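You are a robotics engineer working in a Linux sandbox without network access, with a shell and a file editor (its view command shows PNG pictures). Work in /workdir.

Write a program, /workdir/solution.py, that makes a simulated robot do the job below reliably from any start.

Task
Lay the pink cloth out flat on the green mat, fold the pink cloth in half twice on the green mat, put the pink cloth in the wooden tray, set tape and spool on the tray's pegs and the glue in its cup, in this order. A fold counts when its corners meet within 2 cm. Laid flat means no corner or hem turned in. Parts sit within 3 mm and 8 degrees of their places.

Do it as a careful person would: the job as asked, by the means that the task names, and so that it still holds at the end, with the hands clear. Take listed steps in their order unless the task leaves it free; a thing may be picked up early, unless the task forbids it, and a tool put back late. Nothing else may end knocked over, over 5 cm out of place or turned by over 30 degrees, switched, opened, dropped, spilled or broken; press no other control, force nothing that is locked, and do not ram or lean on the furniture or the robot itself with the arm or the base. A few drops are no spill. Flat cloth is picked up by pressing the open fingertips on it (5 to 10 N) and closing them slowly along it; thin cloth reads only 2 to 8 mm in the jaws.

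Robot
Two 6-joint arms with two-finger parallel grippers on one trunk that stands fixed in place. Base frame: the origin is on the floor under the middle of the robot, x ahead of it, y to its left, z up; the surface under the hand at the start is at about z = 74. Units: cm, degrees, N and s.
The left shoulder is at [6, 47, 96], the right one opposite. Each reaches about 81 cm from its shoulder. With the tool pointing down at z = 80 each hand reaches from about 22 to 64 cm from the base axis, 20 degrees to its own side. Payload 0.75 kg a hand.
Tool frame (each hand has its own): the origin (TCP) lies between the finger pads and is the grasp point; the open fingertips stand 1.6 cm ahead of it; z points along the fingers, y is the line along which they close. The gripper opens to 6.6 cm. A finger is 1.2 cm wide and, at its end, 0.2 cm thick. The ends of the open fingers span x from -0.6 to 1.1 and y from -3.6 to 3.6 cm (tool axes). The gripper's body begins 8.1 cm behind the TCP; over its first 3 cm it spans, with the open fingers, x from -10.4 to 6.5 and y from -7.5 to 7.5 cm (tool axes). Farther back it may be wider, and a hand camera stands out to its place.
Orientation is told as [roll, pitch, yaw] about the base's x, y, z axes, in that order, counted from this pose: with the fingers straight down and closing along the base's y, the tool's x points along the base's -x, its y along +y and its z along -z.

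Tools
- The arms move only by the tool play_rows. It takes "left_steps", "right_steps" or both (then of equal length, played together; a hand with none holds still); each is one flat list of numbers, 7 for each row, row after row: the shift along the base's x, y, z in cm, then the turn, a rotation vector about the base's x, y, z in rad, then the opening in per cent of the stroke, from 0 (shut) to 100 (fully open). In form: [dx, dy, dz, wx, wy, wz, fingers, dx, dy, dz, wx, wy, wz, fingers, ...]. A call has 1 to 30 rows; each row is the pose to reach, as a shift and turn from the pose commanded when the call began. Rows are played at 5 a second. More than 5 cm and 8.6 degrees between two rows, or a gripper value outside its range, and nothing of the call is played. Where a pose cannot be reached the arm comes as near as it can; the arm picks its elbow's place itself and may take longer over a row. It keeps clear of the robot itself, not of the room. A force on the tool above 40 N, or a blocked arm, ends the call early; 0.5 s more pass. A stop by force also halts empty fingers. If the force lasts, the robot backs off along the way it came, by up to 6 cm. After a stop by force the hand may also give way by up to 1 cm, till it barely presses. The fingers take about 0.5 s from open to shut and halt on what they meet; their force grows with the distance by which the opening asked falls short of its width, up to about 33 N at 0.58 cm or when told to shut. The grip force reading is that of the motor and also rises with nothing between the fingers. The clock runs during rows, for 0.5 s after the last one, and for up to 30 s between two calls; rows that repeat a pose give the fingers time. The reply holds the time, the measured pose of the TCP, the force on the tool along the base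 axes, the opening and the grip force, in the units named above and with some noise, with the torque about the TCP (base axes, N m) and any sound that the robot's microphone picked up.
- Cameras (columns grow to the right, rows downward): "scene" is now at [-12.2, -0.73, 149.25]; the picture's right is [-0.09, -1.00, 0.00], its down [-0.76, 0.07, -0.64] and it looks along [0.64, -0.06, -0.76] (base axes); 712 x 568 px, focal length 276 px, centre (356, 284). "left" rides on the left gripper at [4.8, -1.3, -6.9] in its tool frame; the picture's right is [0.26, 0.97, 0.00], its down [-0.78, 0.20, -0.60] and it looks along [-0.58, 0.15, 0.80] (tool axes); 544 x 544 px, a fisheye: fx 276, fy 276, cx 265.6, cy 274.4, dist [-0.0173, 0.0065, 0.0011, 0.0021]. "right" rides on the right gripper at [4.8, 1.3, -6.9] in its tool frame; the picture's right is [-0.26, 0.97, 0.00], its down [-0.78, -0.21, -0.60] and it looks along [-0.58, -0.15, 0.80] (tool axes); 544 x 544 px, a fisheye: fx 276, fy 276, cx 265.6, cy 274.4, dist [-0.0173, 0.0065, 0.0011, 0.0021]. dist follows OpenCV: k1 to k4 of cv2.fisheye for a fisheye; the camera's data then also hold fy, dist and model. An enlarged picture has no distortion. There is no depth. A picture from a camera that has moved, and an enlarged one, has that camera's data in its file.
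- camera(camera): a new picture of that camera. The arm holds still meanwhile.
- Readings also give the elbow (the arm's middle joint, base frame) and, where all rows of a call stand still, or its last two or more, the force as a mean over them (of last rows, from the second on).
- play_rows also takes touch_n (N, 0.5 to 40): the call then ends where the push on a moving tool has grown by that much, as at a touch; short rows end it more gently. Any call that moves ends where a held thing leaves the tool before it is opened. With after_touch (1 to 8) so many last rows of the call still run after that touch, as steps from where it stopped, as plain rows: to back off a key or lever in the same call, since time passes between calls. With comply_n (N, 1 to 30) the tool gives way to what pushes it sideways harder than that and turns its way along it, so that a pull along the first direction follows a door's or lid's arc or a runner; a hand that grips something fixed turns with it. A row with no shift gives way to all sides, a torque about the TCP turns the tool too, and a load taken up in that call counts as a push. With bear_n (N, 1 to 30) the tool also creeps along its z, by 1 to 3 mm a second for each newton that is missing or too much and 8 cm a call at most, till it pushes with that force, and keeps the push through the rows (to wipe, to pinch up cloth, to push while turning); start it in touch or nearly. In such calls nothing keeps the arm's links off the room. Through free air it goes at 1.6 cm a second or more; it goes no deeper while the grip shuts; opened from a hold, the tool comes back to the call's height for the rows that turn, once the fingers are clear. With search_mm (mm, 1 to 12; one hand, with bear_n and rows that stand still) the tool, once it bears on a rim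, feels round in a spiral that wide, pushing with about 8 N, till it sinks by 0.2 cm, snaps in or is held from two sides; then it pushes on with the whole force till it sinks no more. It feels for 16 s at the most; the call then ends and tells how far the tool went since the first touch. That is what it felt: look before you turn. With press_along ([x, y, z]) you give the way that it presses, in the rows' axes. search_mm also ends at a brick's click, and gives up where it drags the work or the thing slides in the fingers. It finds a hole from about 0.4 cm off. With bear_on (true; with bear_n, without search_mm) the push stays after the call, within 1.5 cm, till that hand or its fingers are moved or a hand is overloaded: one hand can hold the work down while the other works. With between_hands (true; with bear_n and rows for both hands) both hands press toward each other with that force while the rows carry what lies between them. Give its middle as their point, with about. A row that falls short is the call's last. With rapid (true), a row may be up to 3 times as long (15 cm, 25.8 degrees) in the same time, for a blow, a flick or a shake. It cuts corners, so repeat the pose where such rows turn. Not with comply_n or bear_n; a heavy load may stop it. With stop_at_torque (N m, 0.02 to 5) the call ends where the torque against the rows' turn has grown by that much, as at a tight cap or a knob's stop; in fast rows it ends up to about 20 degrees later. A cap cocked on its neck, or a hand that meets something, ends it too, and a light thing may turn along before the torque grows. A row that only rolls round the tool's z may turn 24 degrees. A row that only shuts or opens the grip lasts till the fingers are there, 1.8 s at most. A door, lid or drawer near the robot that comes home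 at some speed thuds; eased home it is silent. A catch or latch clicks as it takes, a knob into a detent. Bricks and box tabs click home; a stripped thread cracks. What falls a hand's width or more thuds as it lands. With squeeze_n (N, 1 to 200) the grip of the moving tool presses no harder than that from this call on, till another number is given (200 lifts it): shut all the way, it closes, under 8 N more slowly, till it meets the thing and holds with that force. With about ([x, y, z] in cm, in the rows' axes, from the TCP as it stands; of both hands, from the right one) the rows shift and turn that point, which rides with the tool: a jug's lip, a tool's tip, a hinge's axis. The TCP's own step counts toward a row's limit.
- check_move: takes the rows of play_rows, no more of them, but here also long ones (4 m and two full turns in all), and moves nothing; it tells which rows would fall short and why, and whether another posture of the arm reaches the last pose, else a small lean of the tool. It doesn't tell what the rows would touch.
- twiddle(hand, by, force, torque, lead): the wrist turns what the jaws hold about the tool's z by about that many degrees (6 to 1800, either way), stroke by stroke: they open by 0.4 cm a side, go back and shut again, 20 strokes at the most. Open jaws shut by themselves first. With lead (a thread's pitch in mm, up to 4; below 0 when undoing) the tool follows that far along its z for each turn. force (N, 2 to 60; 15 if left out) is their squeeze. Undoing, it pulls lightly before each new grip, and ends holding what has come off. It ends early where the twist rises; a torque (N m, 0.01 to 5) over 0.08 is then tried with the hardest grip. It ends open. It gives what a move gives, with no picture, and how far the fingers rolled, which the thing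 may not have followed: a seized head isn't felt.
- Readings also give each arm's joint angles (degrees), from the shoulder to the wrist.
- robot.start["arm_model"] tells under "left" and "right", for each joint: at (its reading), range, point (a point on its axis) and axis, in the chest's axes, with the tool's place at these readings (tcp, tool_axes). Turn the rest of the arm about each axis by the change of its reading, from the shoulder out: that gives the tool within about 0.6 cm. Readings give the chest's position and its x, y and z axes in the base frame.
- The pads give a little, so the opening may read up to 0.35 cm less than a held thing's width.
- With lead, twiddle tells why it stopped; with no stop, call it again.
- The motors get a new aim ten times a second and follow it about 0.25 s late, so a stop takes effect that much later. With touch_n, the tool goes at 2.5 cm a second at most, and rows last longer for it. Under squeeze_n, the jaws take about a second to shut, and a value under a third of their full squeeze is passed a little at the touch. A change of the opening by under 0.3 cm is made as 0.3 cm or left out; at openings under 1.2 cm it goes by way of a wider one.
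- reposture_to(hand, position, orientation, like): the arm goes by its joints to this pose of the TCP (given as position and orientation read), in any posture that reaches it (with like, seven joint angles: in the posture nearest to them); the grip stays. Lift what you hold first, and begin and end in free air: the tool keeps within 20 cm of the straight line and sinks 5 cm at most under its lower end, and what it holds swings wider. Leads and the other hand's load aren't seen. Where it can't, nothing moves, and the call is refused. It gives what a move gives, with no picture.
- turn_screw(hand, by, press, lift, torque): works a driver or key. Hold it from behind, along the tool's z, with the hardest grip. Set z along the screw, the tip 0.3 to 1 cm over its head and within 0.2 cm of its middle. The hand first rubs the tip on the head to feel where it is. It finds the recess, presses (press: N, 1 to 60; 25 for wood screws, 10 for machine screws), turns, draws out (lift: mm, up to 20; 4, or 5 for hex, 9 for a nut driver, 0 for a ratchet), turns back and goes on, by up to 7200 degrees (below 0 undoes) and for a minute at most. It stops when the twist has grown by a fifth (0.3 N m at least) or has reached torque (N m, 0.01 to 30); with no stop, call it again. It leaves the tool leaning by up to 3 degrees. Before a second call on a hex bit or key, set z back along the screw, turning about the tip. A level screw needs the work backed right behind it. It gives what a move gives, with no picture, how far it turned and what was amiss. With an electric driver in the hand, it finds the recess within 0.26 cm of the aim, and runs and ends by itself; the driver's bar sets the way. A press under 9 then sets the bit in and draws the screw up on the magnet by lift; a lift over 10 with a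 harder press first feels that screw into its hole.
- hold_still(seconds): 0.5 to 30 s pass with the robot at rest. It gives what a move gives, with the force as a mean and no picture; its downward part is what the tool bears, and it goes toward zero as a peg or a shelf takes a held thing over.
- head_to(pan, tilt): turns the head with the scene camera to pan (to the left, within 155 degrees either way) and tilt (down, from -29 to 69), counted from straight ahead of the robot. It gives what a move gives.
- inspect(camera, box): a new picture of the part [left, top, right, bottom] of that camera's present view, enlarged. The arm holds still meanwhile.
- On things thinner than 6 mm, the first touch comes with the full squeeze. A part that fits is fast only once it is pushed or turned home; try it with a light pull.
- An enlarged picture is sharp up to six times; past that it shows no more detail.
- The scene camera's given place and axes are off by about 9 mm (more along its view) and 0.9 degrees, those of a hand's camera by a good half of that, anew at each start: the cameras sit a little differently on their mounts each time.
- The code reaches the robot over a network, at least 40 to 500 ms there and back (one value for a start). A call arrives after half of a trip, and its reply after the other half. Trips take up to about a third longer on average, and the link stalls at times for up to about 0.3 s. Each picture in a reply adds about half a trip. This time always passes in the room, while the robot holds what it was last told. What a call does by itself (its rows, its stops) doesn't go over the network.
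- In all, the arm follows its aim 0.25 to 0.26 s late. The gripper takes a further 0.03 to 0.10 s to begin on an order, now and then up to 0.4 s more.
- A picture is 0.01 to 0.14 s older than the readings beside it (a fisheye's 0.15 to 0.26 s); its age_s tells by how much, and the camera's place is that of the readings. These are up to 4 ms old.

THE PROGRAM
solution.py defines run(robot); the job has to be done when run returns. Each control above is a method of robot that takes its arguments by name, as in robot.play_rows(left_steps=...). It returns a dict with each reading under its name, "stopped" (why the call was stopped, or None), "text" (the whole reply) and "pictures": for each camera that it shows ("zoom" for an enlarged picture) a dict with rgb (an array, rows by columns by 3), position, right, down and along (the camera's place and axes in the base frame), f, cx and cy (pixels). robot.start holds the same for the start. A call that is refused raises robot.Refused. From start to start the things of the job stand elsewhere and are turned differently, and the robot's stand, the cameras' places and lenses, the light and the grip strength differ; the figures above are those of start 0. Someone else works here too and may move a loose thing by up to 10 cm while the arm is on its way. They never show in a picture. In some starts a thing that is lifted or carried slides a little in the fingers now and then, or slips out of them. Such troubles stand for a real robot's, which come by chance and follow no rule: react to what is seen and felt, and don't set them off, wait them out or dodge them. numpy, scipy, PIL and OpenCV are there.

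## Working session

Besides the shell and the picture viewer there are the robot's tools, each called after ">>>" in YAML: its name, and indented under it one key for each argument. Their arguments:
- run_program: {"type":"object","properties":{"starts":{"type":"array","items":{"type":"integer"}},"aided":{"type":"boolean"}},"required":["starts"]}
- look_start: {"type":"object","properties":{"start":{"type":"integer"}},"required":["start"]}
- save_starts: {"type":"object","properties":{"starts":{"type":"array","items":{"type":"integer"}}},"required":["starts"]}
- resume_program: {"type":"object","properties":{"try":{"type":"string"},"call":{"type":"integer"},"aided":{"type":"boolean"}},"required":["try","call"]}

Start 0 reads:
t: 0.0
left_position: [34.75, 5.4, 96.39]
left_orientation: [0.8, 0.6, -0.3]
left_wrist_force: [0.2, 0.4, -0.2]
left_ft_torque: [0.04, 0.0, 0.03]
left_width: 6.61
left_gripper_force: 0.0
left_joint angles: [55.3, 32.1, 0.0, 61.6, 0.1, 87.4, 54.9]
left_elbow: [17.9, 29.71, 118.29]
right_position: [43.42, -40.25, 106.05]
right_orientation: [-0.3, 0.8, 0.0]
right_wrist_force: [0.5, -0.4, -0.3]
right_ft_torque: [0.04, -0.06, 0.0]
right_width: 6.61
right_gripper_force: 0.0
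right_joint angles: [10.3, 4.6, 0.0, 84.2, -0.1, 92.1, 10.2]
right_elbow: [14.2, -45.49, 125.4]
chest position: [0.0, 0.01, 96.0]
chest axes: [[1.0, -0.0004, 0.0], [0.0004, 1.0, 0.0], [0.0, 0.0, 1.0]]
head pan, tilt: [-4.9, 49.9]
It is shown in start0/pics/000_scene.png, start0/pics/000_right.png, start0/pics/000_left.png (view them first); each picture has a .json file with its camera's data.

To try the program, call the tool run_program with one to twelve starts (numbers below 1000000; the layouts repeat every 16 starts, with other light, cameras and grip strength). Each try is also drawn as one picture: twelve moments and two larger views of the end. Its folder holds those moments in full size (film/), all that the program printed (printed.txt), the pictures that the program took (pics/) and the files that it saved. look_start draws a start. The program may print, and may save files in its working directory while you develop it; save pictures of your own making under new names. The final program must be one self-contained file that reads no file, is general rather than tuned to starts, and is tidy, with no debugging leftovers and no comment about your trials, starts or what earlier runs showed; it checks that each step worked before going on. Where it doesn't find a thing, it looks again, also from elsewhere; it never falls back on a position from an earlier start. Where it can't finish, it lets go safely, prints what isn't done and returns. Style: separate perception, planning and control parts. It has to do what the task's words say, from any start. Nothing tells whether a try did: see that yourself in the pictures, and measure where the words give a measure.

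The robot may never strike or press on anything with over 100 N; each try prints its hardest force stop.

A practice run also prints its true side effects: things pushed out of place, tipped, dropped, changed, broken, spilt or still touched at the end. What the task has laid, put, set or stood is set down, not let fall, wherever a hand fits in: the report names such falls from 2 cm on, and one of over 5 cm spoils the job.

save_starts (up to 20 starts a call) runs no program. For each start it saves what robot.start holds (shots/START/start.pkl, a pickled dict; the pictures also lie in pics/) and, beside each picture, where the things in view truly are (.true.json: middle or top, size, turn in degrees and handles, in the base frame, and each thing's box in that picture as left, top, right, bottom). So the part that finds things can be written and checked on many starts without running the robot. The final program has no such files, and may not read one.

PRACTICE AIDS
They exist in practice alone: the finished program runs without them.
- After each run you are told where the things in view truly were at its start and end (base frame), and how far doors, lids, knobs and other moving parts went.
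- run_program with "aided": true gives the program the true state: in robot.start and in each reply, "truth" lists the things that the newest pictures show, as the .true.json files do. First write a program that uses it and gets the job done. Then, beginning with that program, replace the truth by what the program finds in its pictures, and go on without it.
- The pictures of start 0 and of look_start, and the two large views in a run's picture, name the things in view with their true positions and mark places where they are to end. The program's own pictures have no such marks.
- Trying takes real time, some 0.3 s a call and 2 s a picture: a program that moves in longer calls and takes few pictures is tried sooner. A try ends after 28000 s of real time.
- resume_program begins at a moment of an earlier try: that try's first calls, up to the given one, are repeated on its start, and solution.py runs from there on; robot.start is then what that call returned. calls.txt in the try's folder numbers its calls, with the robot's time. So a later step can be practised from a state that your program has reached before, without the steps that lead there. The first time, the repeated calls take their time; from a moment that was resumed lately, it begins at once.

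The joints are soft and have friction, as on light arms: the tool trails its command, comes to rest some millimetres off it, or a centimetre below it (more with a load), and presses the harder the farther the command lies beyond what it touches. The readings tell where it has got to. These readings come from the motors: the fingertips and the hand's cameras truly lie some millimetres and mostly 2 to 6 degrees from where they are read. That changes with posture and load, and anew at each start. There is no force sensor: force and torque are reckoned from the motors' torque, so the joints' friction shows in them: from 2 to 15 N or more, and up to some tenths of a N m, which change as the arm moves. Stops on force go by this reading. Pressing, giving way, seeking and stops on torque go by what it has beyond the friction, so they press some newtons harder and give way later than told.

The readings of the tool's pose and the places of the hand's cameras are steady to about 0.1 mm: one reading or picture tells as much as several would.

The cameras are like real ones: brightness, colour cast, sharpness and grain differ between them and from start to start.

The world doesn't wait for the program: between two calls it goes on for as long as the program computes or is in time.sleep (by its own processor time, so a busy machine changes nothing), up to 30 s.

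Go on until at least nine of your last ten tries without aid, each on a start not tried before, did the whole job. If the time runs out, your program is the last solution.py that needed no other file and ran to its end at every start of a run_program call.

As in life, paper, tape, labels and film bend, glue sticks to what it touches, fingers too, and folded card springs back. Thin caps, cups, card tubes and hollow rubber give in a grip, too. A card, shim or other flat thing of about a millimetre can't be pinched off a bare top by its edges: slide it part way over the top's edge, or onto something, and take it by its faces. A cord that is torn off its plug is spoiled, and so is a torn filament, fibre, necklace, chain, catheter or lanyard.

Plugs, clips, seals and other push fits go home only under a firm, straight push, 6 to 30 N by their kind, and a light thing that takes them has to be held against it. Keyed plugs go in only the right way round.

```bash
cd /workdir; ls -laR . | head -50; nproc; free -g; python3 -c "import cv2, numpy, scipy; print(cv2.__version__, numpy.__version__, scipy.__version__)"; python3 --version; pip list 2>/dev/null
```

```text
.:
total 16
drwxr-xr-x  4 agent agent 4096 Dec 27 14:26 .
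drwxr-xr-x 22 root  root  4096 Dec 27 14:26 ..
drwxr-xr-x  2 agent agent 4096 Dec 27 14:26 pics
drwxr-xr-x  3 agent agent 4096 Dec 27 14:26 start0

./pics:
total 8
drwxr-xr-x 2 agent agent 4096 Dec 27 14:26 .
drwxr-xr-x 4 agent agent 4096 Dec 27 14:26 ..

./start0:
total 12
drwxr-xr-x 3 agent agent 4096 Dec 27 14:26 .
drwxr-xr-x 4 agent agent 4096 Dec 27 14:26 ..
drwxr-xr-x 2 agent agent 4096 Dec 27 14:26 pics

./start0/pics:
total 1344
drwxr-xr-x 2 agent agent   4096 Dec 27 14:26 .
drwxr-xr-x 3 agent agent   4096 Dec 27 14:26 ..
-rw-r--r-- 1 agent agent    269 Jan  1  1970 000_left.json
-rw-r--r-- 1 agent agent 348630 Jan  1  1970 000_left.png
-rw-r--r-- 1 agent agent    273 Jan  1  1970 000_right.json
-rw-r--r-- 1 agent agent 449444 Jan  1  1970 000_right.png
-rw-r--r-- 1 agent agent    197 Jan  1  1970 000_scene.json
-rw-r--r-- 1 agent agent 552367 Jan  1  1970 000_scene.png
2
               total        used        free      shared  buff/cache   available
Mem:               3           0           3           0           0           3
Swap:              0           0           0
4.12.0 2.3.5 1.16.1
Python 3.13.15
```

View /workdir/start0/pics/000_scene.png

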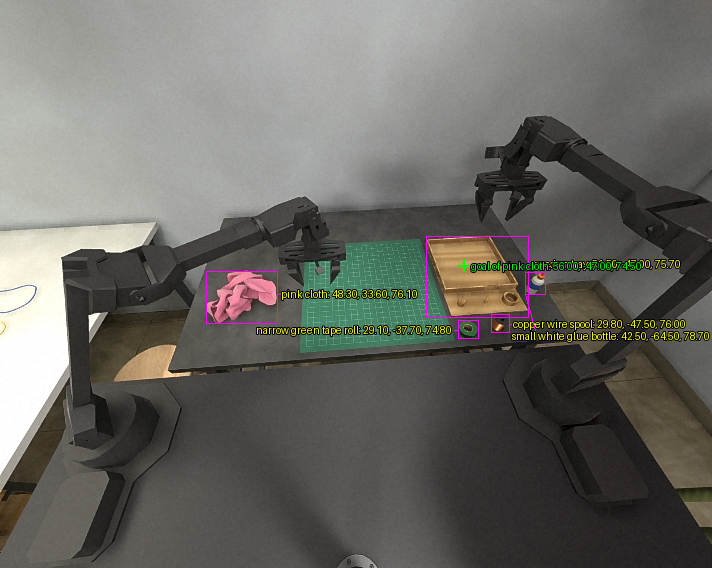

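View /workdir/start0/pics/000_right.png

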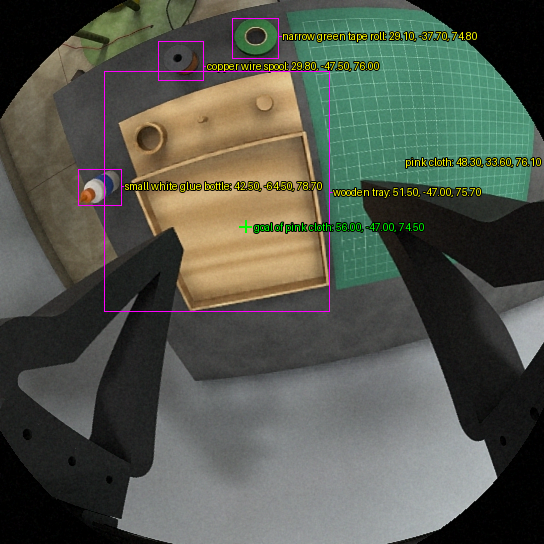

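View /workdir/start0/pics/000_left.png

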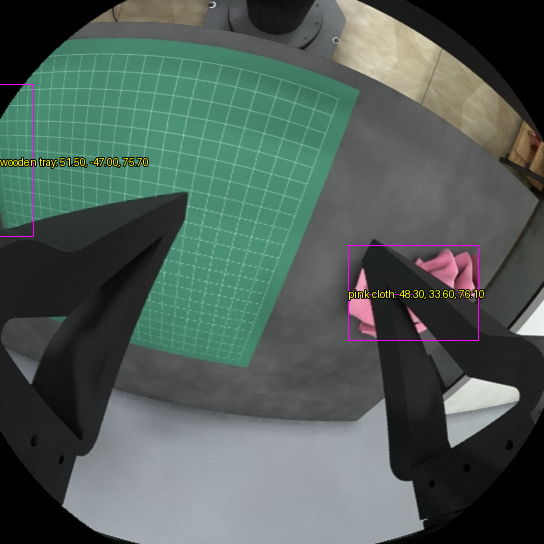

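>>> save_starts:
  starts: [0,1,2,3,4,5,6,7,8,9,10,11,12,13,14,15]

```text
shots/0: start.pkl, pics/000_scene.true.json, pics/000_right.true.json, pics/000_left.true.json
shots/1: start.pkl, pics/000_scene.true.json, pics/000_right.true.json, pics/000_left.true.json
shots/2: start.pkl, pics/000_scene.true.json, pics/000_right.true.json, pics/000_left.true.json
shots/3: start.pkl, pics/000_scene.true.json, pics/000_right.true.json, pics/000_left.true.json
shots/4: start.pkl, pics/000_scene.true.json, pics/000_right.true.json, pics/000_left.true.json
shots/5: start.pkl, pics/000_scene.true.json, pics/000_right.true.json, pics/000_left.true.json
shots/6: start.pkl, pics/000_scene.true.json, pics/000_right.true.json, pics/000_left.true.json
shots/7: start.pkl, pics/000_scene.true.json, pics/000_right.true.json, pics/000_left.true.json
shots/8: start.pkl, pics/000_scene.true.json, pics/000_right.true.json, pics/000_left.true.json
shots/9: start.pkl, pics/000_scene.true.json, pics/000_right.true.json, pics/000_left.true.json
shots/10: start.pkl, pics/000_scene.true.json, pics/000_right.true.json, pics/000_left.true.json
shots/11: start.pkl, pics/000_scene.true.json, pics/000_right.true.json, pics/000_left.true.json
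shots/12: start.pkl, pics/000_scene.true.json, pics/000_right.true.json, pics/000_left.true.json
shots/13: start.pkl, pics/000_scene.true.json, pics/000_right.true.json, pics/000_left.true.json
shots/14: start.pkl, pics/000_scene.true.json, pics/000_right.true.json, pics/000_left.true.json
shots/15: start.pkl, pics/000_scene.true.json, pics/000_right.true.json, pics/000_left.true.json
```

```bash
cd /workdir; cat start0/pics/*.json; ls -R shots | head -40
```

```text
{"position": [30.1, 4.05, 103.39], "right": [-0.2504, 0.968, 0.0166], "down": [0.7837, 0.1926, 0.5906], "along": [0.5685, 0.1609, -0.8068], "f": 276.0, "cx": 265.6, "cy": 274.4, "fy": 276.0, "dist": [-0.0173, 0.0065, 0.0011, 0.0021], "model": "fisheye", "age_s": 0.222}{"position": [38.74, -39.07, 113.07], "right": [0.2546, 0.967, -0.0082], "down": [0.785, -0.2018, 0.5857], "along": [0.5647, -0.1555, -0.8105], "f": 276.0, "cx": 265.6, "cy": 274.4, "fy": 276.0, "dist": [-0.0173, 0.0065, 0.0011, 0.0021], "model": "fisheye", "age_s": 0.245}{"position": [-12.2, -0.73, 149.25], "right": [-0.0865, -0.9963, 0.0], "down": [-0.7621, 0.0662, -0.6441], "along": [0.6417, -0.0557, -0.7649], "f": 275.6, "cx": 356.0, "cy": 284.0, "age_s": 0.026}shots:
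0
1
10
11
12
13
14
15
2
3
4
5
6
7
8
9

shots/0:
pics
start.pkl

shots/0/pics:
000_left.json
000_left.png
000_left.true.json
000_right.json
000_right.png
000_right.true.json
000_scene.json
000_scene.png
000_scene.true.json

shots/1:
pics
start.pkl

shots/1/pics:
000_left.json
000_left.png
```

```bash
cd /workdir; cat shots/0/pics/000_scene.true.json; echo; python3 -c "
import pickle,pprint
d=pickle.load(open('shots/0/start.pkl','rb'))
for k,v in d.items():
    if k=='pictures':
        for c,p in v.items(): print(c,{a:(b if a!='rgb' else b.shape) for a,b in p.items()})
    else: print(k, ':', pprint.pformat(v,width=200))
"
```

```text
{"time_s": 0.0, "things": [{"name": "pink cloth", "centre": [48.3, 33.6, 76.1], "corners": [[42.6, 21.3, 76.7], [57.4, 28.1, 74.2], [57.8, 38.6, 76.4], [37.5, 38.9, 75.9]], "top_z": 80.7, "own_corners": [[37.5, 38.9, 75.9], [41.9, 29.7, 75.0], [42.6, 21.3, 76.7], [56.2, 37.4, 74.1]], "lies_open": 0.23, "box": [206, 271, 277, 323]}, {"name": "green mat", "top": [49.0, -10.0, 74.2], "size": [46.0, 46.0], "yaw": -90.0}, {"name": "wooden tray", "top": [56.0, -47.0, 74.5], "size": [24.0, 24.0], "yaw": -90.0}, {"name": "narrow green tape roll", "centre": [29.1, -37.7, 74.8], "size": [5.4, 5.4, 1.6], "yaw": 178.0, "tilt": 0, "foot_top_z": [74.0, 75.6], "box": [458, 320, 478, 338]}, {"name": "copper wire spool", "centre": [29.8, -47.5, 76.0], "size": [3.8, 3.8, 4.0], "yaw": -67.0, "tilt": 0, "foot_top_z": [74.0, 78.0], "box": [491, 314, 509, 332]}, {"name": "small white glue bottle", "centre": [42.5, -64.5, 78.7], "size": [3.4, 3.4, 9.4], "yaw": -23.0, "tilt": 0, "foot_top_z": [74.0, 83.4], "box": [525, 272, 545, 294]}, {"name": "wooden tray", "centre": [51.5, -47.0, 75.7], "size": [25.0, 34.0, 3.5], "yaw": -90.0, "tilt": 0, "foot_top_z": [74.0, 77.5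], "box": [426, 236, 528, 317]}]}
stopped : None
text : ('t: 0.0\n'
 'left_position: [34.75, 5.4, 96.39]\n'
 'left_orientation: [0.8, 0.6, -0.3]\n'
 'left_wrist_force: [0.2, 0.4, -0.2]\n'
 'left_ft_torque: [0.04, 0.0, 0.03]\n'
 'left_width: 6.61\n'
 'left_gripper_force: 0.0\n'
 'left_joint angles: [55.3, 32.1, 0.0, 61.6, 0.1, 87.4, 54.9]\n'
 'left_elbow: [17.9, 29.71, 118.29]\n'
 'right_position: [43.42, -40.25, 106.05]\n'
 'right_orientation: [-0.3, 0.8, 0.0]\n'
 'right_wrist_force: [0.5, -0.4, -0.3]\n'
 'right_ft_torque: [0.04, -0.06, 0.0]\n'
 'right_width: 6.61\n'
 'right_gripper_force: 0.0\n'
 'right_joint angles: [10.3, 4.6, 0.0, 84.2, -0.1, 92.1, 10.2]\n'
 'right_elbow: [14.2, -45.49, 125.4]\n'
 'chest position: [0.0, 0.01, 96.0]\n'
 'chest axes: [[1.0, -0.0004, 0.0], [0.0004, 1.0, 0.0], [0.0, 0.0, 1.0]]\n'
 'head pan, tilt: [-4.9, 49.9]')
t : 0.0
left_position : [34.75, 5.4, 96.39]
left_orientation : [0.8, 0.6, -0.3]
left_wrist_force : [0.2, 0.4, -0.2]
left_ft_torque : [0.04, 0.0, 0.03]
left_width : 6.61
left_gripper_force : 0.0
left_joint angles : [55.3, 32.1, 0.0, 61.6, 0.1, 87.4, 54.9]
left_elbow : [17.9, 29.71, 118.29]
right_position : [43.42, -40.25, 106.05]
right_orientation : [-0.3, 0.8, 0.0]
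right_wrist_force : [0.5, -0.4, -0.3]
right_ft_torque : [0.04, -0.06, 0.0]
right_width : 6.61
right_gripper_force : 0.0
right_joint angles : [10.3, 4.6, 0.0, 84.2, -0.1, 92.1, 10.2]
right_elbow : [14.2, -45.49, 125.4]
chest position : [0.0, 0.01, 96.0]
chest axes : [[1.0, -0.0004, 0.0], [0.0004, 1.0, 0.0], [0.0, 0.0, 1.0]]
head pan, tilt : [-4.9, 49.9]
scene {'position': array([-12.2 ,  -0.73, 149.25]), 'right': array([-0.0865, -0.9963,  0.    ]), 'down': array([-0.7621,  0.0662, -0.6441]), 'along': array([ 0.6417, -0.0557, -0.7649]), 'f': 275.6, 'cx': 356.0, 'cy': 284.0, 'age_s': 0.026, 'rgb': (568, 712, 3)}
right {'position': array([ 38.74, -39.07, 113.07]), 'right': array([ 0.2546,  0.967 , -0.0082]), 'down': array([ 0.785 , -0.2018,  0.5857]), 'along': array([ 0.5647, -0.1555, -0.8105]), 'f': 276.0, 'cx': 265.6, 'cy': 274.4, 'fy': 276.0, 'dist': array([-0.0173,  0.0065,  0.0011,  0.0021]), 'model': 'fisheye', 'age_s': 0.245, 'rgb': (544, 544, 3)}
left {'position': array([ 30.1 ,   4.05, 103.39]), 'right': array([-0.2504,  0.968 ,  0.0166]), 'down': array([0.7837, 0.1926, 0.5906]), 'along': array([ 0.5685,  0.1609, -0.8068]), 'f': 276.0, 'cx': 265.6, 'cy': 274.4, 'fy': 276.0, 'dist': array([-0.0173,  0.0065,  0.0011,  0.0021]), 'model': 'fisheye', 'age_s': 0.222, 'rgb': (544, 544, 3)}
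arm_model : {'left': {'at': [55.32, 32.06, 0.0, 61.58, 0.08, 87.39, 54.94],
          'axis': [[0.0, 0.0, -1.0], [0.8223, 0.5691, 0.0], [0.0, 0.0, 0.0], [0.8223, 0.5691, 0.0], [-0.5679, 0.8206, 0.0635], [0.8222, 0.5691, -0.0014], [0.0114, -0.014, 0.9998]],
          'point': [[6.0, 47.0, -4.8], [6.0, 47.0, 0.0], [6.0, 47.0, 0.0], [17.93, 29.76, 22.26], [29.29, 13.34, 21.0], [34.97, 5.14, 20.36], [34.85, 5.28, 9.89]],
          'range': [[-175.0, 175.0], [-104.0, 70.0], [0.0, 0.0], [2.0, 178.0], [-175.0, 175.0], [-105.0, 126.0], [-175.0, 175.0]],
          'slides': [False, False, False, False, False, False, False],
          'tcp': [34.75, 5.42, 0.39],
          'tool_axes': [[-0.9999, 0.0057, 0.0107], [0.0058, 0.9999, 0.0139], [-0.0106, 0.014, -0.9998]]},
 'right': {'at': [10.32, 4.6, 0.0, 84.24, -0.11, 92.06, 10.2],
           'axis': [[0.0, 0.0, 1.0], [-0.1791, 0.9838, 0.0], [0.0, 0.0, 0.0], [-0.1791, 0.9838, 0.0], [0.9836, 0.1791, 0.0202], [-0.1791, 0.9838, -0.002], [-0.0152, -0.0048, -0.9999]],
           'point': [[6.0, -47.0, -4.81], [6.0, -47.0, 0.0], [6.0, -47.0, 0.0], [14.21, -45.51, 29.43], [33.88, -41.92, 29.83], [43.72, -40.13, 30.03], [43.56, -40.18, 19.56]],
           'range': [[-175.0, 175.0], [-104.0, 70.0], [0.0, 0.0], [2.0, 178.0], [-175.0, 175.0], [-105.0, 126.0], [-175.0, 175.0]],
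           'slides': [False, False, False, False, False, False, False],
           'tcp': [43.42, -40.23, 10.06],
           'tool_axes': [[-0.9999, -0.0012, 0.0144], [-0.0013, 1.0, -0.0047], [-0.0144, -0.0048, -0.9999]]}}
```

```bash
cd /workdir; python3 -c "
import json,pickle
for s in range(16):
    t=json.load(open(f'shots/{s}/pics/000_scene.true.json'))
    d=pickle.load(open(f'shots/{s}/start.pkl','rb'))
    print(s, d['left_position'], d['right_position'], d.get('chest position'), d.get('head pan, tilt'))
    for o in (t if isinstance(t,list) else t.get('things',t)):
        print('   ',{k:v for k,v in o.items() if k!='box'})
"
python3 -c "
from PIL import Image
W=Image.new('RGB',(4*500,4*280))
for s in range(16):
    im=Image.open(f'/workdir/shots/{s}/pics/000_scene.png').crop((106,140,606,420))
    W.paste(im,((s%4)*500,(s//4)*280))
W.save('/tmp/all.png')
"
```

```text
0 [34.75, 5.4, 96.39] [43.42, -40.25, 106.05] [0.0, 0.01, 96.0] [-4.9, 49.9]
    {'name': 'pink cloth', 'centre': [48.3, 33.6, 76.1], 'corners': [[42.6, 21.3, 76.7], [57.4, 28.1, 74.2], [57.8, 38.6, 76.4], [37.5, 38.9, 75.9]], 'top_z': 80.7, 'own_corners': [[37.5, 38.9, 75.9], [41.9, 29.7, 75.0], [42.6, 21.3, 76.7], [56.2, 37.4, 74.1]], 'lies_open': 0.23}
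    {'name': 'green mat', 'top': [49.0, -10.0, 74.2], 'size': [46.0, 46.0], 'yaw': -90.0}
    {'name': 'wooden tray', 'top': [56.0, -47.0, 74.5], 'size': [24.0, 24.0], 'yaw': -90.0}
    {'name': 'narrow green tape roll', 'centre': [29.1, -37.7, 74.8], 'size': [5.4, 5.4, 1.6], 'yaw': 178.0, 'tilt': 0, 'foot_top_z': [74.0, 75.6]}
    {'name': 'copper wire spool', 'centre': [29.8, -47.5, 76.0], 'size': [3.8, 3.8, 4.0], 'yaw': -67.0, 'tilt': 0, 'foot_top_z': [74.0, 78.0]}
    {'name': 'small white glue bottle', 'centre': [42.5, -64.5, 78.7], 'size': [3.4, 3.4, 9.4], 'yaw': -23.0, 'tilt': 0, 'foot_top_z': [74.0, 83.4]}
    {'name': 'wooden tray', 'centre': [51.5, -47.0, 75.7], 'size': [25.0, 34.0, 3.5], 'yaw': -90.0, 'tilt': 0, 'foot_top_z': [74.0, 77.5]}
1 [34.53, 6.86, 102.43] [38.66, -25.5, 105.24] [0.0, 0.01, 95.99] [-6.2, 50.7]
    {'name': 'pink cloth', 'centre': [45.9, 35.7, 76.7], 'corners': [[40.0, 25.0, 74.1], [56.3, 30.6, 75.3], [54.9, 43.0, 75.7], [35.0, 41.4, 74.1]], 'top_z': 82.1, 'own_corners': [[35.0, 41.4, 74.1], [40.2, 32.4, 77.1], [40.0, 25.0, 74.1], [53.9, 41.6, 74.1]], 'lies_open': 0.23}
    {'name': 'green mat', 'top': [44.0, -5.0, 74.2], 'size': [46.0, 46.0], 'yaw': -90.0}
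    {'name': 'wooden tray', 'top': [51.0, -42.0, 74.5], 'size': [24.0, 24.0], 'yaw': -90.0}
    {'name': 'narrow green tape roll', 'centre': [24.0, -33.5, 74.8], 'size': [5.4, 5.4, 1.6], 'yaw': -177.0, 'tilt': 0, 'foot_top_z': [74.0, 75.6]}
    {'name': 'copper wire spool', 'centre': [24.8, -43.6, 76.0], 'size': [3.8, 3.8, 4.0], 'yaw': -179.0, 'tilt': 0, 'foot_top_z': [74.0, 78.0]}
    {'name': 'small white glue bottle', 'centre': [25.1, -55.1, 78.7], 'size': [3.4, 3.4, 9.4], 'yaw': 149.0, 'tilt': 0, 'foot_top_z': [74.0, 83.4]}
    {'name': 'wooden tray', 'centre': [46.5, -42.0, 75.7], 'size': [25.0, 34.0, 3.5], 'yaw': -90.0, 'tilt': 0, 'foot_top_z': [74.0, 77.5]}
2 [35.0, 3.2, 100.22] [33.72, -29.5, 101.84] [0.01, 0.01, 96.0] [-11.6, 53.9]
    {'name': 'pink cloth', 'centre': [48.4, 31.3, 76.6], 'corners': [[52.0, 17.1, 75.6], [58.6, 30.1, 74.1], [45.5, 42.6, 75.7], [39.2, 21.7, 75.8]], 'top_z': 81.6, 'own_corners': [[42.0, 41.1, 74.6], [41.3, 31.9, 75.2], [39.2, 21.7, 75.8], [56.8, 34.5, 74.1]], 'lies_open': 0.26}
    {'name': 'green mat', 'top': [49.0, -10.0, 74.2], 'size': [46.0, 46.0], 'yaw': -90.0}
    {'name': 'wooden tray', 'top': [56.0, -47.0, 74.5], 'size': [24.0, 24.0], 'yaw': -90.0}
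    {'name': 'narrow green tape roll', 'centre': [30.1, -37.9, 74.8], 'size': [5.4, 5.4, 1.6], 'yaw': 178.0, 'tilt': 0, 'foot_top_z': [74.0, 75.6]}
    {'name': 'copper wire spool', 'centre': [27.9, -45.9, 76.0], 'size': [3.8, 3.8, 4.0], 'yaw': -173.0, 'tilt': 0, 'foot_top_z': [74.0, 78.0]}
    {'name': 'small white glue bottle', 'centre': [29.2, -61.4, 78.7], 'size': [3.4, 3.4, 9.4], 'yaw': -124.0, 'tilt': 0, 'foot_top_z': [74.0, 83.4]}
    {'name': 'wooden tray', 'centre': [51.5, -47.0, 75.7], 'size': [25.0, 34.0, 3.5], 'yaw': -90.0, 'tilt': 0, 'foot_top_z': [74.0, 77.5]}
3 [35.11, 1.99, 96.36] [39.92, -31.29, 99.12] [-0.0, 0.02, 95.98] [-6.6, 55.0]
    {'name': 'pink cloth', 'centre': [55.5, 30.5, 76.4], 'corners': [[46.9, 21.9, 74.4], [62.5, 21.6, 75.7], [63.6, 32.9, 74.4], [48.1, 40.3, 74.3]], 'top_z': 80.9, 'own_corners': [[46.3, 37.8, 74.1], [49.5, 27.9, 76.2], [46.9, 21.9, 74.4], [62.0, 33.1, 77.7]], 'lies_open': 0.19}
    {'name': 'green mat', 'top': [49.0, -10.0, 74.2], 'size': [46.0, 46.0], 'yaw': -90.0}
    {'name': 'wooden tray', 'top': [56.0, -47.0, 74.5], 'size': [24.0, 24.0], 'yaw': -90.0}
    {'name': 'narrow green tape roll', 'centre': [28.9, -39.4, 74.8], 'size': [5.4, 5.4, 1.6], 'yaw': -175.0, 'tilt': 0, 'foot_top_z': [74.0, 75.6]}
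    {'name': 'copper wire spool', 'centre': [28.7, -46.6, 76.0], 'size': [3.8, 3.8, 4.0], 'yaw': 172.0, 'tilt': 0, 'foot_top_z': [74.0, 78.0]}
    {'name': 'small white glue bottle', 'centre': [39.8, -63.7, 78.7], 'size': [3.4, 3.4, 9.4], 'yaw': 152.0, 'tilt': 0, 'foot_top_z': [74.0, 83.4]}
    {'name': 'wooden tray', 'centre': [51.5, -47.0, 75.7], 'size': [25.0, 34.0, 3.5], 'yaw': -90.0, 'tilt': 0, 'foot_top_z': [74.0, 77.5]}
4 [40.25, 10.57, 96.44] [38.6, -34.07, 108.35] [-0.0, 0.01, 96.0] [-3.7, 61.4]
    {'name': 'pink cloth', 'centre': [44.1, 36.0, 76.5], 'corners': [[51.4, 25.9, 74.6], [55.7, 40.4, 74.1], [38.2, 45.6, 74.2], [34.3, 26.9, 74.1]], 'top_z': 82.1, 'own_corners': [[38.2, 45.6, 74.2], [38.7, 35.5, 74.1], [34.3, 26.9, 74.1], [50.5, 38.9, 74.0]], 'lies_open': 0.27}
    {'name': 'green mat', 'top': [44.0, -5.0, 74.2], 'size': [46.0, 46.0], 'yaw': -90.0}
    {'name': 'wooden tray', 'top': [51.0, -42.0, 74.5], 'size': [24.0, 24.0], 'yaw': -90.0}
    {'name': 'narrow green tape roll', 'centre': [25.0, -32.5, 74.8], 'size': [5.4, 5.4, 1.6], 'yaw': -180.0, 'tilt': 0, 'foot_top_z': [74.0, 75.6]}
    {'name': 'copper wire spool', 'centre': [23.3, -39.9, 76.0], 'size': [3.8, 3.8, 4.0], 'yaw': 179.0, 'tilt': 0, 'foot_top_z': [74.0, 78.0]}
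    {'name': 'small white glue bottle', 'centre': [24.5, -50.5, 78.7], 'size': [3.4, 3.4, 9.4], 'yaw': 43.0, 'tilt': 0, 'foot_top_z': [74.0, 83.4]}
    {'name': 'wooden tray', 'centre': [46.5, -42.0, 75.7], 'size': [25.0, 34.0, 3.5], 'yaw': -90.0, 'tilt': 0, 'foot_top_z': [74.0, 77.5]}
5 [34.98, 3.6, 96.38] [43.63, -29.84, 100.89] [0.01, 0.01, 96.0] [-6.4, 46.6]
    {'name': 'pink cloth', 'centre': [38.0, 35.4, 76.5], 'corners': [[40.7, 21.9, 75.3], [51.5, 37.3, 74.1], [31.1, 45.6, 74.8], [29.1, 24.3, 75.2]], 'top_z': 82.2, 'own_corners': [[31.1, 45.6, 74.8], [32.3, 35.2, 76.5], [29.1, 24.3, 75.2], [49.7, 37.7, 74.1]], 'lies_open': 0.27}
    {'name': 'green mat', 'top': [44.0, -5.0, 74.2], 'size': [46.0, 46.0], 'yaw': -90.0}
    {'name': 'wooden tray', 'top': [51.0, -42.0, 74.5], 'size': [24.0, 24.0], 'yaw': -90.0}
    {'name': 'narrow green tape roll', 'centre': [24.4, -36.3, 74.8], 'size': [5.4, 5.4, 1.6], 'yaw': 173.0, 'tilt': 0, 'foot_top_z': [74.0, 75.6]}
    {'name': 'copper wire spool', 'centre': [24.1, -59.1, 76.0], 'size': [3.8, 3.8, 4.0], 'yaw': -120.0, 'tilt': 0, 'foot_top_z': [74.0, 78.0]}
    {'name': 'small white glue bottle', 'centre': [24.8, -43.7, 78.7], 'size': [3.4, 3.4, 9.4], 'yaw': 142.0, 'tilt': 0, 'foot_top_z': [74.0, 83.4]}
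    {'name': 'wooden tray', 'centre': [46.5, -42.0, 75.7], 'size': [25.0, 34.0, 3.5], 'yaw': -90.0, 'tilt': 0, 'foot_top_z': [74.0, 77.5]}
6 [35.13, 1.99, 96.41] [39.3, -28.9, 104.31] [-0.01, -0.01, 96.01] [-11.8, 52.7]
    {'name': 'pink cloth', 'centre': [49.2, 29.6, 76.6], 'corners': [[40.0, 22.9, 76.0], [62.3, 26.3, 74.9], [58.5, 35.0, 75.5], [41.1, 37.8, 74.1]], 'top_z': 81.8, 'own_corners': [[41.3, 37.7, 74.5], [43.7, 28.7, 74.2], [40.0, 22.9, 76.0], [56.9, 32.6, 74.1]], 'lies_open': 0.23}
    {'name': 'green mat', 'top': [49.0, -10.0, 74.2], 'size': [46.0, 46.0], 'yaw': -90.0}
    {'name': 'wooden tray', 'top': [56.0, -47.0, 74.5], 'size': [24.0, 24.0], 'yaw': -90.0}
    {'name': 'narrow green tape roll', 'centre': [30.2, -39.7, 74.8], 'size': [5.4, 5.4, 1.6], 'yaw': -180.0, 'tilt': 0, 'foot_top_z': [74.0, 75.6]}
    {'name': 'copper wire spool', 'centre': [30.4, -46.4, 76.0], 'size': [3.8, 3.8, 4.0], 'yaw': 176.0, 'tilt': 0, 'foot_top_z': [74.0, 78.0]}
    {'name': 'small white glue bottle', 'centre': [28.7, -62.5, 78.7], 'size': [3.4, 3.4, 9.4], 'yaw': 161.0, 'tilt': 0, 'foot_top_z': [74.0, 83.4]}
    {'name': 'wooden tray', 'centre': [51.5, -47.0, 75.7], 'size': [25.0, 34.0, 3.5], 'yaw': -90.0, 'tilt': 0, 'foot_top_z': [74.0, 77.5]}
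7 [35.15, -0.19, 96.34] [39.15, -41.27, 100.81] [0.01, 0.01, 96.0] [-7.3, 44.0]
    {'name': 'pink cloth', 'centre': [47.5, 32.1, 76.5], 'corners': [[46.6, 22.0, 74.4], [58.6, 30.6, 74.1], [53.0, 40.3, 75.9], [36.7, 33.5, 74.3]], 'top_z': 81.6, 'own_corners': [[36.7, 33.5, 74.3], [43.6, 27.7, 74.1], [43.6, 23.8, 74.6], [50.9, 37.3, 74.1]], 'lies_open': 0.2}
    {'name': 'green mat', 'top': [49.0, -10.0, 74.2], 'size': [46.0, 46.0], 'yaw': -90.0}
    {'name': 'wooden tray', 'top': [56.0, -47.0, 74.5], 'size': [24.0, 24.0], 'yaw': -90.0}
    {'name': 'narrow green tape roll', 'centre': [29.9, -39.7, 74.8], 'size': [5.4, 5.4, 1.6], 'yaw': -175.0, 'tilt': 0, 'foot_top_z': [74.0, 75.6]}
    {'name': 'copper wire spool', 'centre': [30.6, -46.9, 76.0], 'size': [3.8, 3.8, 4.0], 'yaw': 172.0, 'tilt': 0, 'foot_top_z': [74.0, 78.0]}
    {'name': 'small white glue bottle', 'centre': [30.0, -54.9, 78.7], 'size': [3.4, 3.4, 9.4], 'yaw': -167.0, 'tilt': 0, 'foot_top_z': [74.0, 83.4]}
    {'name': 'wooden tray', 'centre': [51.5, -47.0, 75.7], 'size': [25.0, 34.0, 3.5], 'yaw': -90.0, 'tilt': 0, 'foot_top_z': [74.0, 77.5]}
8 [35.12, 1.28, 96.34] [37.6, -28.42, 104.65] [0.01, 0.0, 96.01] [-7.1, 56.2]
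    {'name': 'pink cloth', 'centre': [53.9, 31.2, 76.5], 'corners': [[61.0, 20.6, 74.1], [58.6, 35.4, 75.2], [45.2, 40.0, 74.8], [44.3, 20.4, 75.1]], 'top_z': 81.9, 'own_corners': [[45.2, 40.0, 74.8], [48.9, 30.3, 75.6], [44.3, 20.4, 75.1], [58.6, 35.4, 75.2]], 'lies_open': 0.24}
    {'name': 'green mat', 'top': [49.0, -10.0, 74.2], 'size': [46.0, 46.0], 'yaw': -90.0}
    {'name': 'wooden tray', 'top': [56.0, -47.0, 74.5], 'size': [24.0, 24.0], 'yaw': -90.0}
    {'name': 'narrow green tape roll', 'centre': [29.6, -40.5, 74.8], 'size': [5.4, 5.4, 1.6], 'yaw': 172.0, 'tilt': 0, 'foot_top_z': [74.0, 75.6]}
    {'name': 'copper wire spool', 'centre': [29.0, -49.8, 76.0], 'size': [3.8, 3.8, 4.0], 'yaw': -179.0, 'tilt': 0, 'foot_top_z': [74.0, 78.0]}
    {'name': 'small white glue bottle', 'centre': [30.4, -55.7, 78.7], 'size': [3.4, 3.4, 9.4], 'yaw': -61.0, 'tilt': 0, 'foot_top_z': [74.0, 83.4]}
    {'name': 'wooden tray', 'centre': [51.5, -47.0, 75.7], 'size': [25.0, 34.0, 3.5], 'yaw': -90.0, 'tilt': 0, 'foot_top_z': [74.0, 77.5]}
9 [28.6, 3.65, 104.88] [37.38, -28.23, 102.38] [-0.01, -0.0, 96.0] [-1.5, 52.6]
    {'name': 'pink cloth', 'centre': [45.2, 39.9, 76.3], 'corners': [[44.0, 29.1, 75.7], [57.5, 33.2, 74.4], [52.4, 50.4, 75.8], [34.9, 45.5, 74.1]], 'top_z': 81.9, 'own_corners': [[34.0, 44.1, 74.2], [43.3, 36.9, 74.1], [43.8, 32.3, 77.2], [51.1, 48.9, 74.1]], 'lies_open': 0.26}
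    {'name': 'green mat', 'top': [44.0, -5.0, 74.2], 'size': [46.0, 46.0], 'yaw': -90.0}
    {'name': 'wooden tray', 'top': [51.0, -42.0, 74.5], 'size': [24.0, 24.0], 'yaw': -90.0}
    {'name': 'narrow green tape roll', 'centre': [24.6, -33.8, 74.8], 'size': [5.4, 5.4, 1.6], 'yaw': -164.0, 'tilt': 0, 'foot_top_z': [74.0, 75.6]}
    {'name': 'copper wire spool', 'centre': [24.6, -42.4, 76.0], 'size': [3.8, 3.8, 4.0], 'yaw': 148.0, 'tilt': 0, 'foot_top_z': [74.0, 78.0]}
    {'name': 'small white glue bottle', 'centre': [23.8, -52.7, 78.7], 'size': [3.4, 3.4, 9.4], 'yaw': -32.0, 'tilt': 0, 'foot_top_z': [74.0, 83.4]}
    {'name': 'wooden tray', 'centre': [46.5, -42.0, 75.7], 'size': [25.0, 34.0, 3.5], 'yaw': -90.0, 'tilt': 0, 'foot_top_z': [74.0, 77.5]}
10 [35.19, 0.09, 99.0] [41.31, -34.51, 103.66] [0.01, -0.02, 95.99] [-15.2, 53.3]
    {'name': 'pink cloth', 'centre': [56.3, 28.9, 76.4], 'corners': [[50.6, 16.2, 74.1], [64.4, 17.6, 74.6], [69.0, 34.6, 74.2], [45.7, 35.5, 74.3]], 'top_z': 81.1, 'own_corners': [[45.7, 35.5, 74.3], [50.3, 27.9, 75.8], [50.6, 16.2, 74.1], [67.4, 33.9, 74.1]], 'lies_open': 0.28}
    {'name': 'green mat', 'top': [49.0, -10.0, 74.2], 'size': [46.0, 46.0], 'yaw': -90.0}
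    {'name': 'wooden tray', 'top': [56.0, -47.0, 74.5], 'size': [24.0, 24.0], 'yaw': -90.0}
    {'name': 'narrow green tape roll', 'centre': [28.9, -38.6, 74.8], 'size': [5.4, 5.4, 1.6], 'yaw': -180.0, 'tilt': 0, 'foot_top_z': [74.0, 75.6]}
    {'name': 'copper wire spool', 'centre': [29.8, -46.6, 76.0], 'size': [3.8, 3.8, 4.0], 'yaw': 174.0, 'tilt': 0, 'foot_top_z': [74.0, 78.0]}
    {'name': 'small white glue bottle', 'centre': [29.4, -64.0, 78.7], 'size': [3.4, 3.4, 9.4], 'yaw': 61.0, 'tilt': 0, 'foot_top_z': [74.0, 83.4]}
    {'name': 'wooden tray', 'centre': [51.5, -47.0, 75.7], 'size': [25.0, 34.0, 3.5], 'yaw': -90.0, 'tilt': 0, 'foot_top_z': [74.0, 77.5]}
11 [34.72, 5.99, 102.14] [43.73, -34.99, 100.8] [0.0, -0.01, 95.99] [-3.3, 48.2]
    {'name': 'pink cloth', 'centre': [43.0, 37.2, 76.3], 'corners': [[47.6, 24.8, 74.9], [53.6, 40.4, 74.4], [36.2, 46.3, 74.1], [33.9, 26.6, 74.8]], 'top_z': 81.7, 'own_corners': [[36.2, 46.3, 74.1], [37.0, 36.9, 74.1], [33.9, 26.6, 74.8], [50.1, 39.8, 74.1]], 'lies_open': 0.25}
    {'name': 'green mat', 'top': [44.0, -5.0, 74.2], 'size': [46.0, 46.0], 'yaw': -90.0}
    {'name': 'wooden tray', 'top': [51.0, -42.0, 74.5], 'size': [24.0, 24.0], 'yaw': -90.0}
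    {'name': 'narrow green tape roll', 'centre': [24.5, -34.2, 74.8], 'size': [5.4, 5.4, 1.6], 'yaw': -173.0, 'tilt': 0, 'foot_top_z': [74.0, 75.6]}
    {'name': 'copper wire spool', 'centre': [24.7, -44.7, 76.0], 'size': [3.8, 3.8, 4.0], 'yaw': 174.0, 'tilt': 0, 'foot_top_z': [74.0, 78.0]}
    {'name': 'small white glue bottle', 'centre': [33.7, -58.9, 78.7], 'size': [3.4, 3.4, 9.4], 'yaw': -114.0, 'tilt': 0, 'foot_top_z': [74.0, 83.4]}
    {'name': 'wooden tray', 'centre': [46.5, -42.0, 75.7], 'size': [25.0, 34.0, 3.5], 'yaw': -90.0, 'tilt': 0, 'foot_top_z': [74.0, 77.5]}
12 [34.88, 4.97, 101.55] [42.45, -34.26, 99.77] [0.01, -0.01, 96.0] [-5.3, 45.4]
    {'name': 'pink cloth', 'centre': [42.6, 32.0, 76.5], 'corners': [[40.0, 21.7, 75.5], [53.9, 28.3, 76.3], [45.8, 38.4, 78.7], [31.5, 36.3, 75.1]], 'top_z': 81.3, 'own_corners': [[31.5, 36.3, 75.1], [39.2, 29.0, 74.1], [38.2, 22.7, 77.0], [45.8, 38.4, 78.7]], 'lies_open': 0.23}
    {'name': 'green mat', 'top': [49.0, -10.0, 74.2], 'size': [46.0, 46.0], 'yaw': -90.0}
    {'name': 'wooden tray', 'top': [56.0, -47.0, 74.5], 'size': [24.0, 24.0], 'yaw': -90.0}
    {'name': 'narrow green tape roll', 'centre': [29.6, -39.4, 74.8], 'size': [5.4, 5.4, 1.6], 'yaw': 173.0, 'tilt': 0, 'foot_top_z': [74.0, 75.6]}
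    {'name': 'copper wire spool', 'centre': [27.9, -46.4, 76.0], 'size': [3.8, 3.8, 4.0], 'yaw': -172.0, 'tilt': 0, 'foot_top_z': [74.0, 78.0]}
    {'name': 'small white glue bottle', 'centre': [28.0, -57.4, 78.7], 'size': [3.4, 3.4, 9.4], 'yaw': 175.0, 'tilt': 0, 'foot_top_z': [74.0, 83.4]}
    {'name': 'wooden tray', 'centre': [51.5, -47.0, 75.7], 'size': [25.0, 34.0, 3.5], 'yaw': -90.0, 'tilt': 0, 'foot_top_z': [74.0, 77.5]}
13 [35.05, 3.32, 96.43] [41.92, -35.38, 99.88] [0.0, -0.01, 96.01] [-8.6, 56.1]
    {'name': 'pink cloth', 'centre': [45.5, 39.6, 76.3], 'corners': [[57.1, 33.0, 74.7], [57.8, 44.8, 74.1], [37.2, 48.0, 74.1], [40.5, 31.4, 74.1]], 'top_z': 81.5, 'own_corners': [[35.1, 45.5, 74.1], [41.1, 36.2, 74.1], [40.8, 34.7, 74.1], [56.1, 44.1, 74.1]], 'lies_open': 0.24}
    {'name': 'green mat', 'top': [44.0, -5.0, 74.2], 'size': [46.0, 46.0], 'yaw': -90.0}
    {'name': 'wooden tray', 'top': [51.0, -42.0, 74.5], 'size': [24.0, 24.0], 'yaw': -90.0}
    {'name': 'narrow green tape roll', 'centre': [23.8, -33.1, 74.8], 'size': [5.4, 5.4, 1.6], 'yaw': -180.0, 'tilt': 0, 'foot_top_z': [74.0, 75.6]}
    {'name': 'copper wire spool', 'centre': [25.6, -44.1, 76.0], 'size': [3.8, 3.8, 4.0], 'yaw': -165.0, 'tilt': 0, 'foot_top_z': [74.0, 78.0]}
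    {'name': 'small white glue bottle', 'centre': [26.5, -59.4, 78.7], 'size': [3.4, 3.4, 9.4], 'yaw': 53.0, 'tilt': 0, 'foot_top_z': [74.0, 83.4]}
    {'name': 'wooden tray', 'centre': [46.5, -42.0, 75.7], 'size': [25.0, 34.0, 3.5], 'yaw': -90.0, 'tilt': 0, 'foot_top_z': [74.0, 77.5]}
14 [35.17, -0.44, 96.3] [35.65, -27.68, 109.25] [0.01, 0.01, 96.0] [-7.5, 54.3]
    {'name': 'pink cloth', 'centre': [46.5, 30.4, 76.5], 'corners': [[43.6, 16.8, 74.1], [58.6, 27.1, 75.0], [53.5, 39.0, 75.1], [34.7, 35.0, 74.9]], 'top_z': 81.6, 'own_corners': [[34.7, 35.0, 74.9], [42.2, 26.0, 74.1], [43.6, 16.8, 74.1], [52.6, 37.8, 74.1]], 'lies_open': 0.27}
    {'name': 'green mat', 'top': [49.0, -10.0, 74.2], 'size': [46.0, 46.0], 'yaw': -90.0}
    {'name': 'wooden tray', 'top': [56.0, -47.0, 74.5], 'size': [24.0, 24.0], 'yaw': -90.0}
    {'name': 'narrow green tape roll', 'centre': [29.3, -39.3, 74.8], 'size': [5.4, 5.4, 1.6], 'yaw': 167.0, 'tilt': 0, 'foot_top_z': [74.0, 75.6]}
    {'name': 'copper wire spool', 'centre': [29.3, -46.8, 76.0], 'size': [3.8, 3.8, 4.0], 'yaw': -179.0, 'tilt': 0, 'foot_top_z': [74.0, 78.0]}
    {'name': 'small white glue bottle', 'centre': [29.6, -58.2, 78.7], 'size': [3.4, 3.4, 9.4], 'yaw': -163.0, 'tilt': 0, 'foot_top_z': [74.0, 83.4]}
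    {'name': 'wooden tray', 'centre': [51.5, -47.0, 75.7], 'size': [25.0, 34.0, 3.5], 'yaw': -90.0, 'tilt': 0, 'foot_top_z': [74.0, 77.5]}
15 [34.75, 5.61, 99.85] [35.92, -21.23, 103.27] [0.01, 0.01, 96.0] [-7.5, 49.5]
    {'name': 'pink cloth', 'centre': [37.5, 35.7, 76.3], 'corners': [[32.0, 28.0, 74.1], [49.5, 31.7, 75.1], [46.5, 43.8, 74.1], [27.5, 41.8, 74.1]], 'top_z': 81.2, 'own_corners': [[27.5, 41.8, 74.1], [32.5, 32.8, 74.1], [30.8, 29.3, 74.3], [44.0, 41.3, 74.1]], 'lies_open': 0.23}
    {'name': 'green mat', 'top': [44.0, -5.0, 74.2], 'size': [46.0, 46.0], 'yaw': -90.0}
    {'name': 'wooden tray', 'top': [51.0, -42.0, 74.5], 'size': [24.0, 24.0], 'yaw': -90.0}
    {'name': 'narrow green tape roll', 'centre': [24.9, -32.8, 74.8], 'size': [5.4, 5.4, 1.6], 'yaw': 179.0, 'tilt': 0, 'foot_top_z': [74.0, 75.6]}
    {'name': 'copper wire spool', 'centre': [25.3, -39.8, 76.0], 'size': [3.8, 3.8, 4.0], 'yaw': -165.0, 'tilt': 0, 'foot_top_z': [74.0, 78.0]}
    {'name': 'small white glue bottle', 'centre': [25.2, -52.0, 78.7], 'size': [3.4, 3.4, 9.4], 'yaw': 154.0, 'tilt': 0, 'foot_top_z': [74.0, 83.4]}
    {'name': 'wooden tray', 'centre': [46.5, -42.0, 75.7], 'size': [25.0, 34.0, 3.5], 'yaw': -90.0, 'tilt': 0, 'foot_top_z': [74.0, 77.5]}
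```

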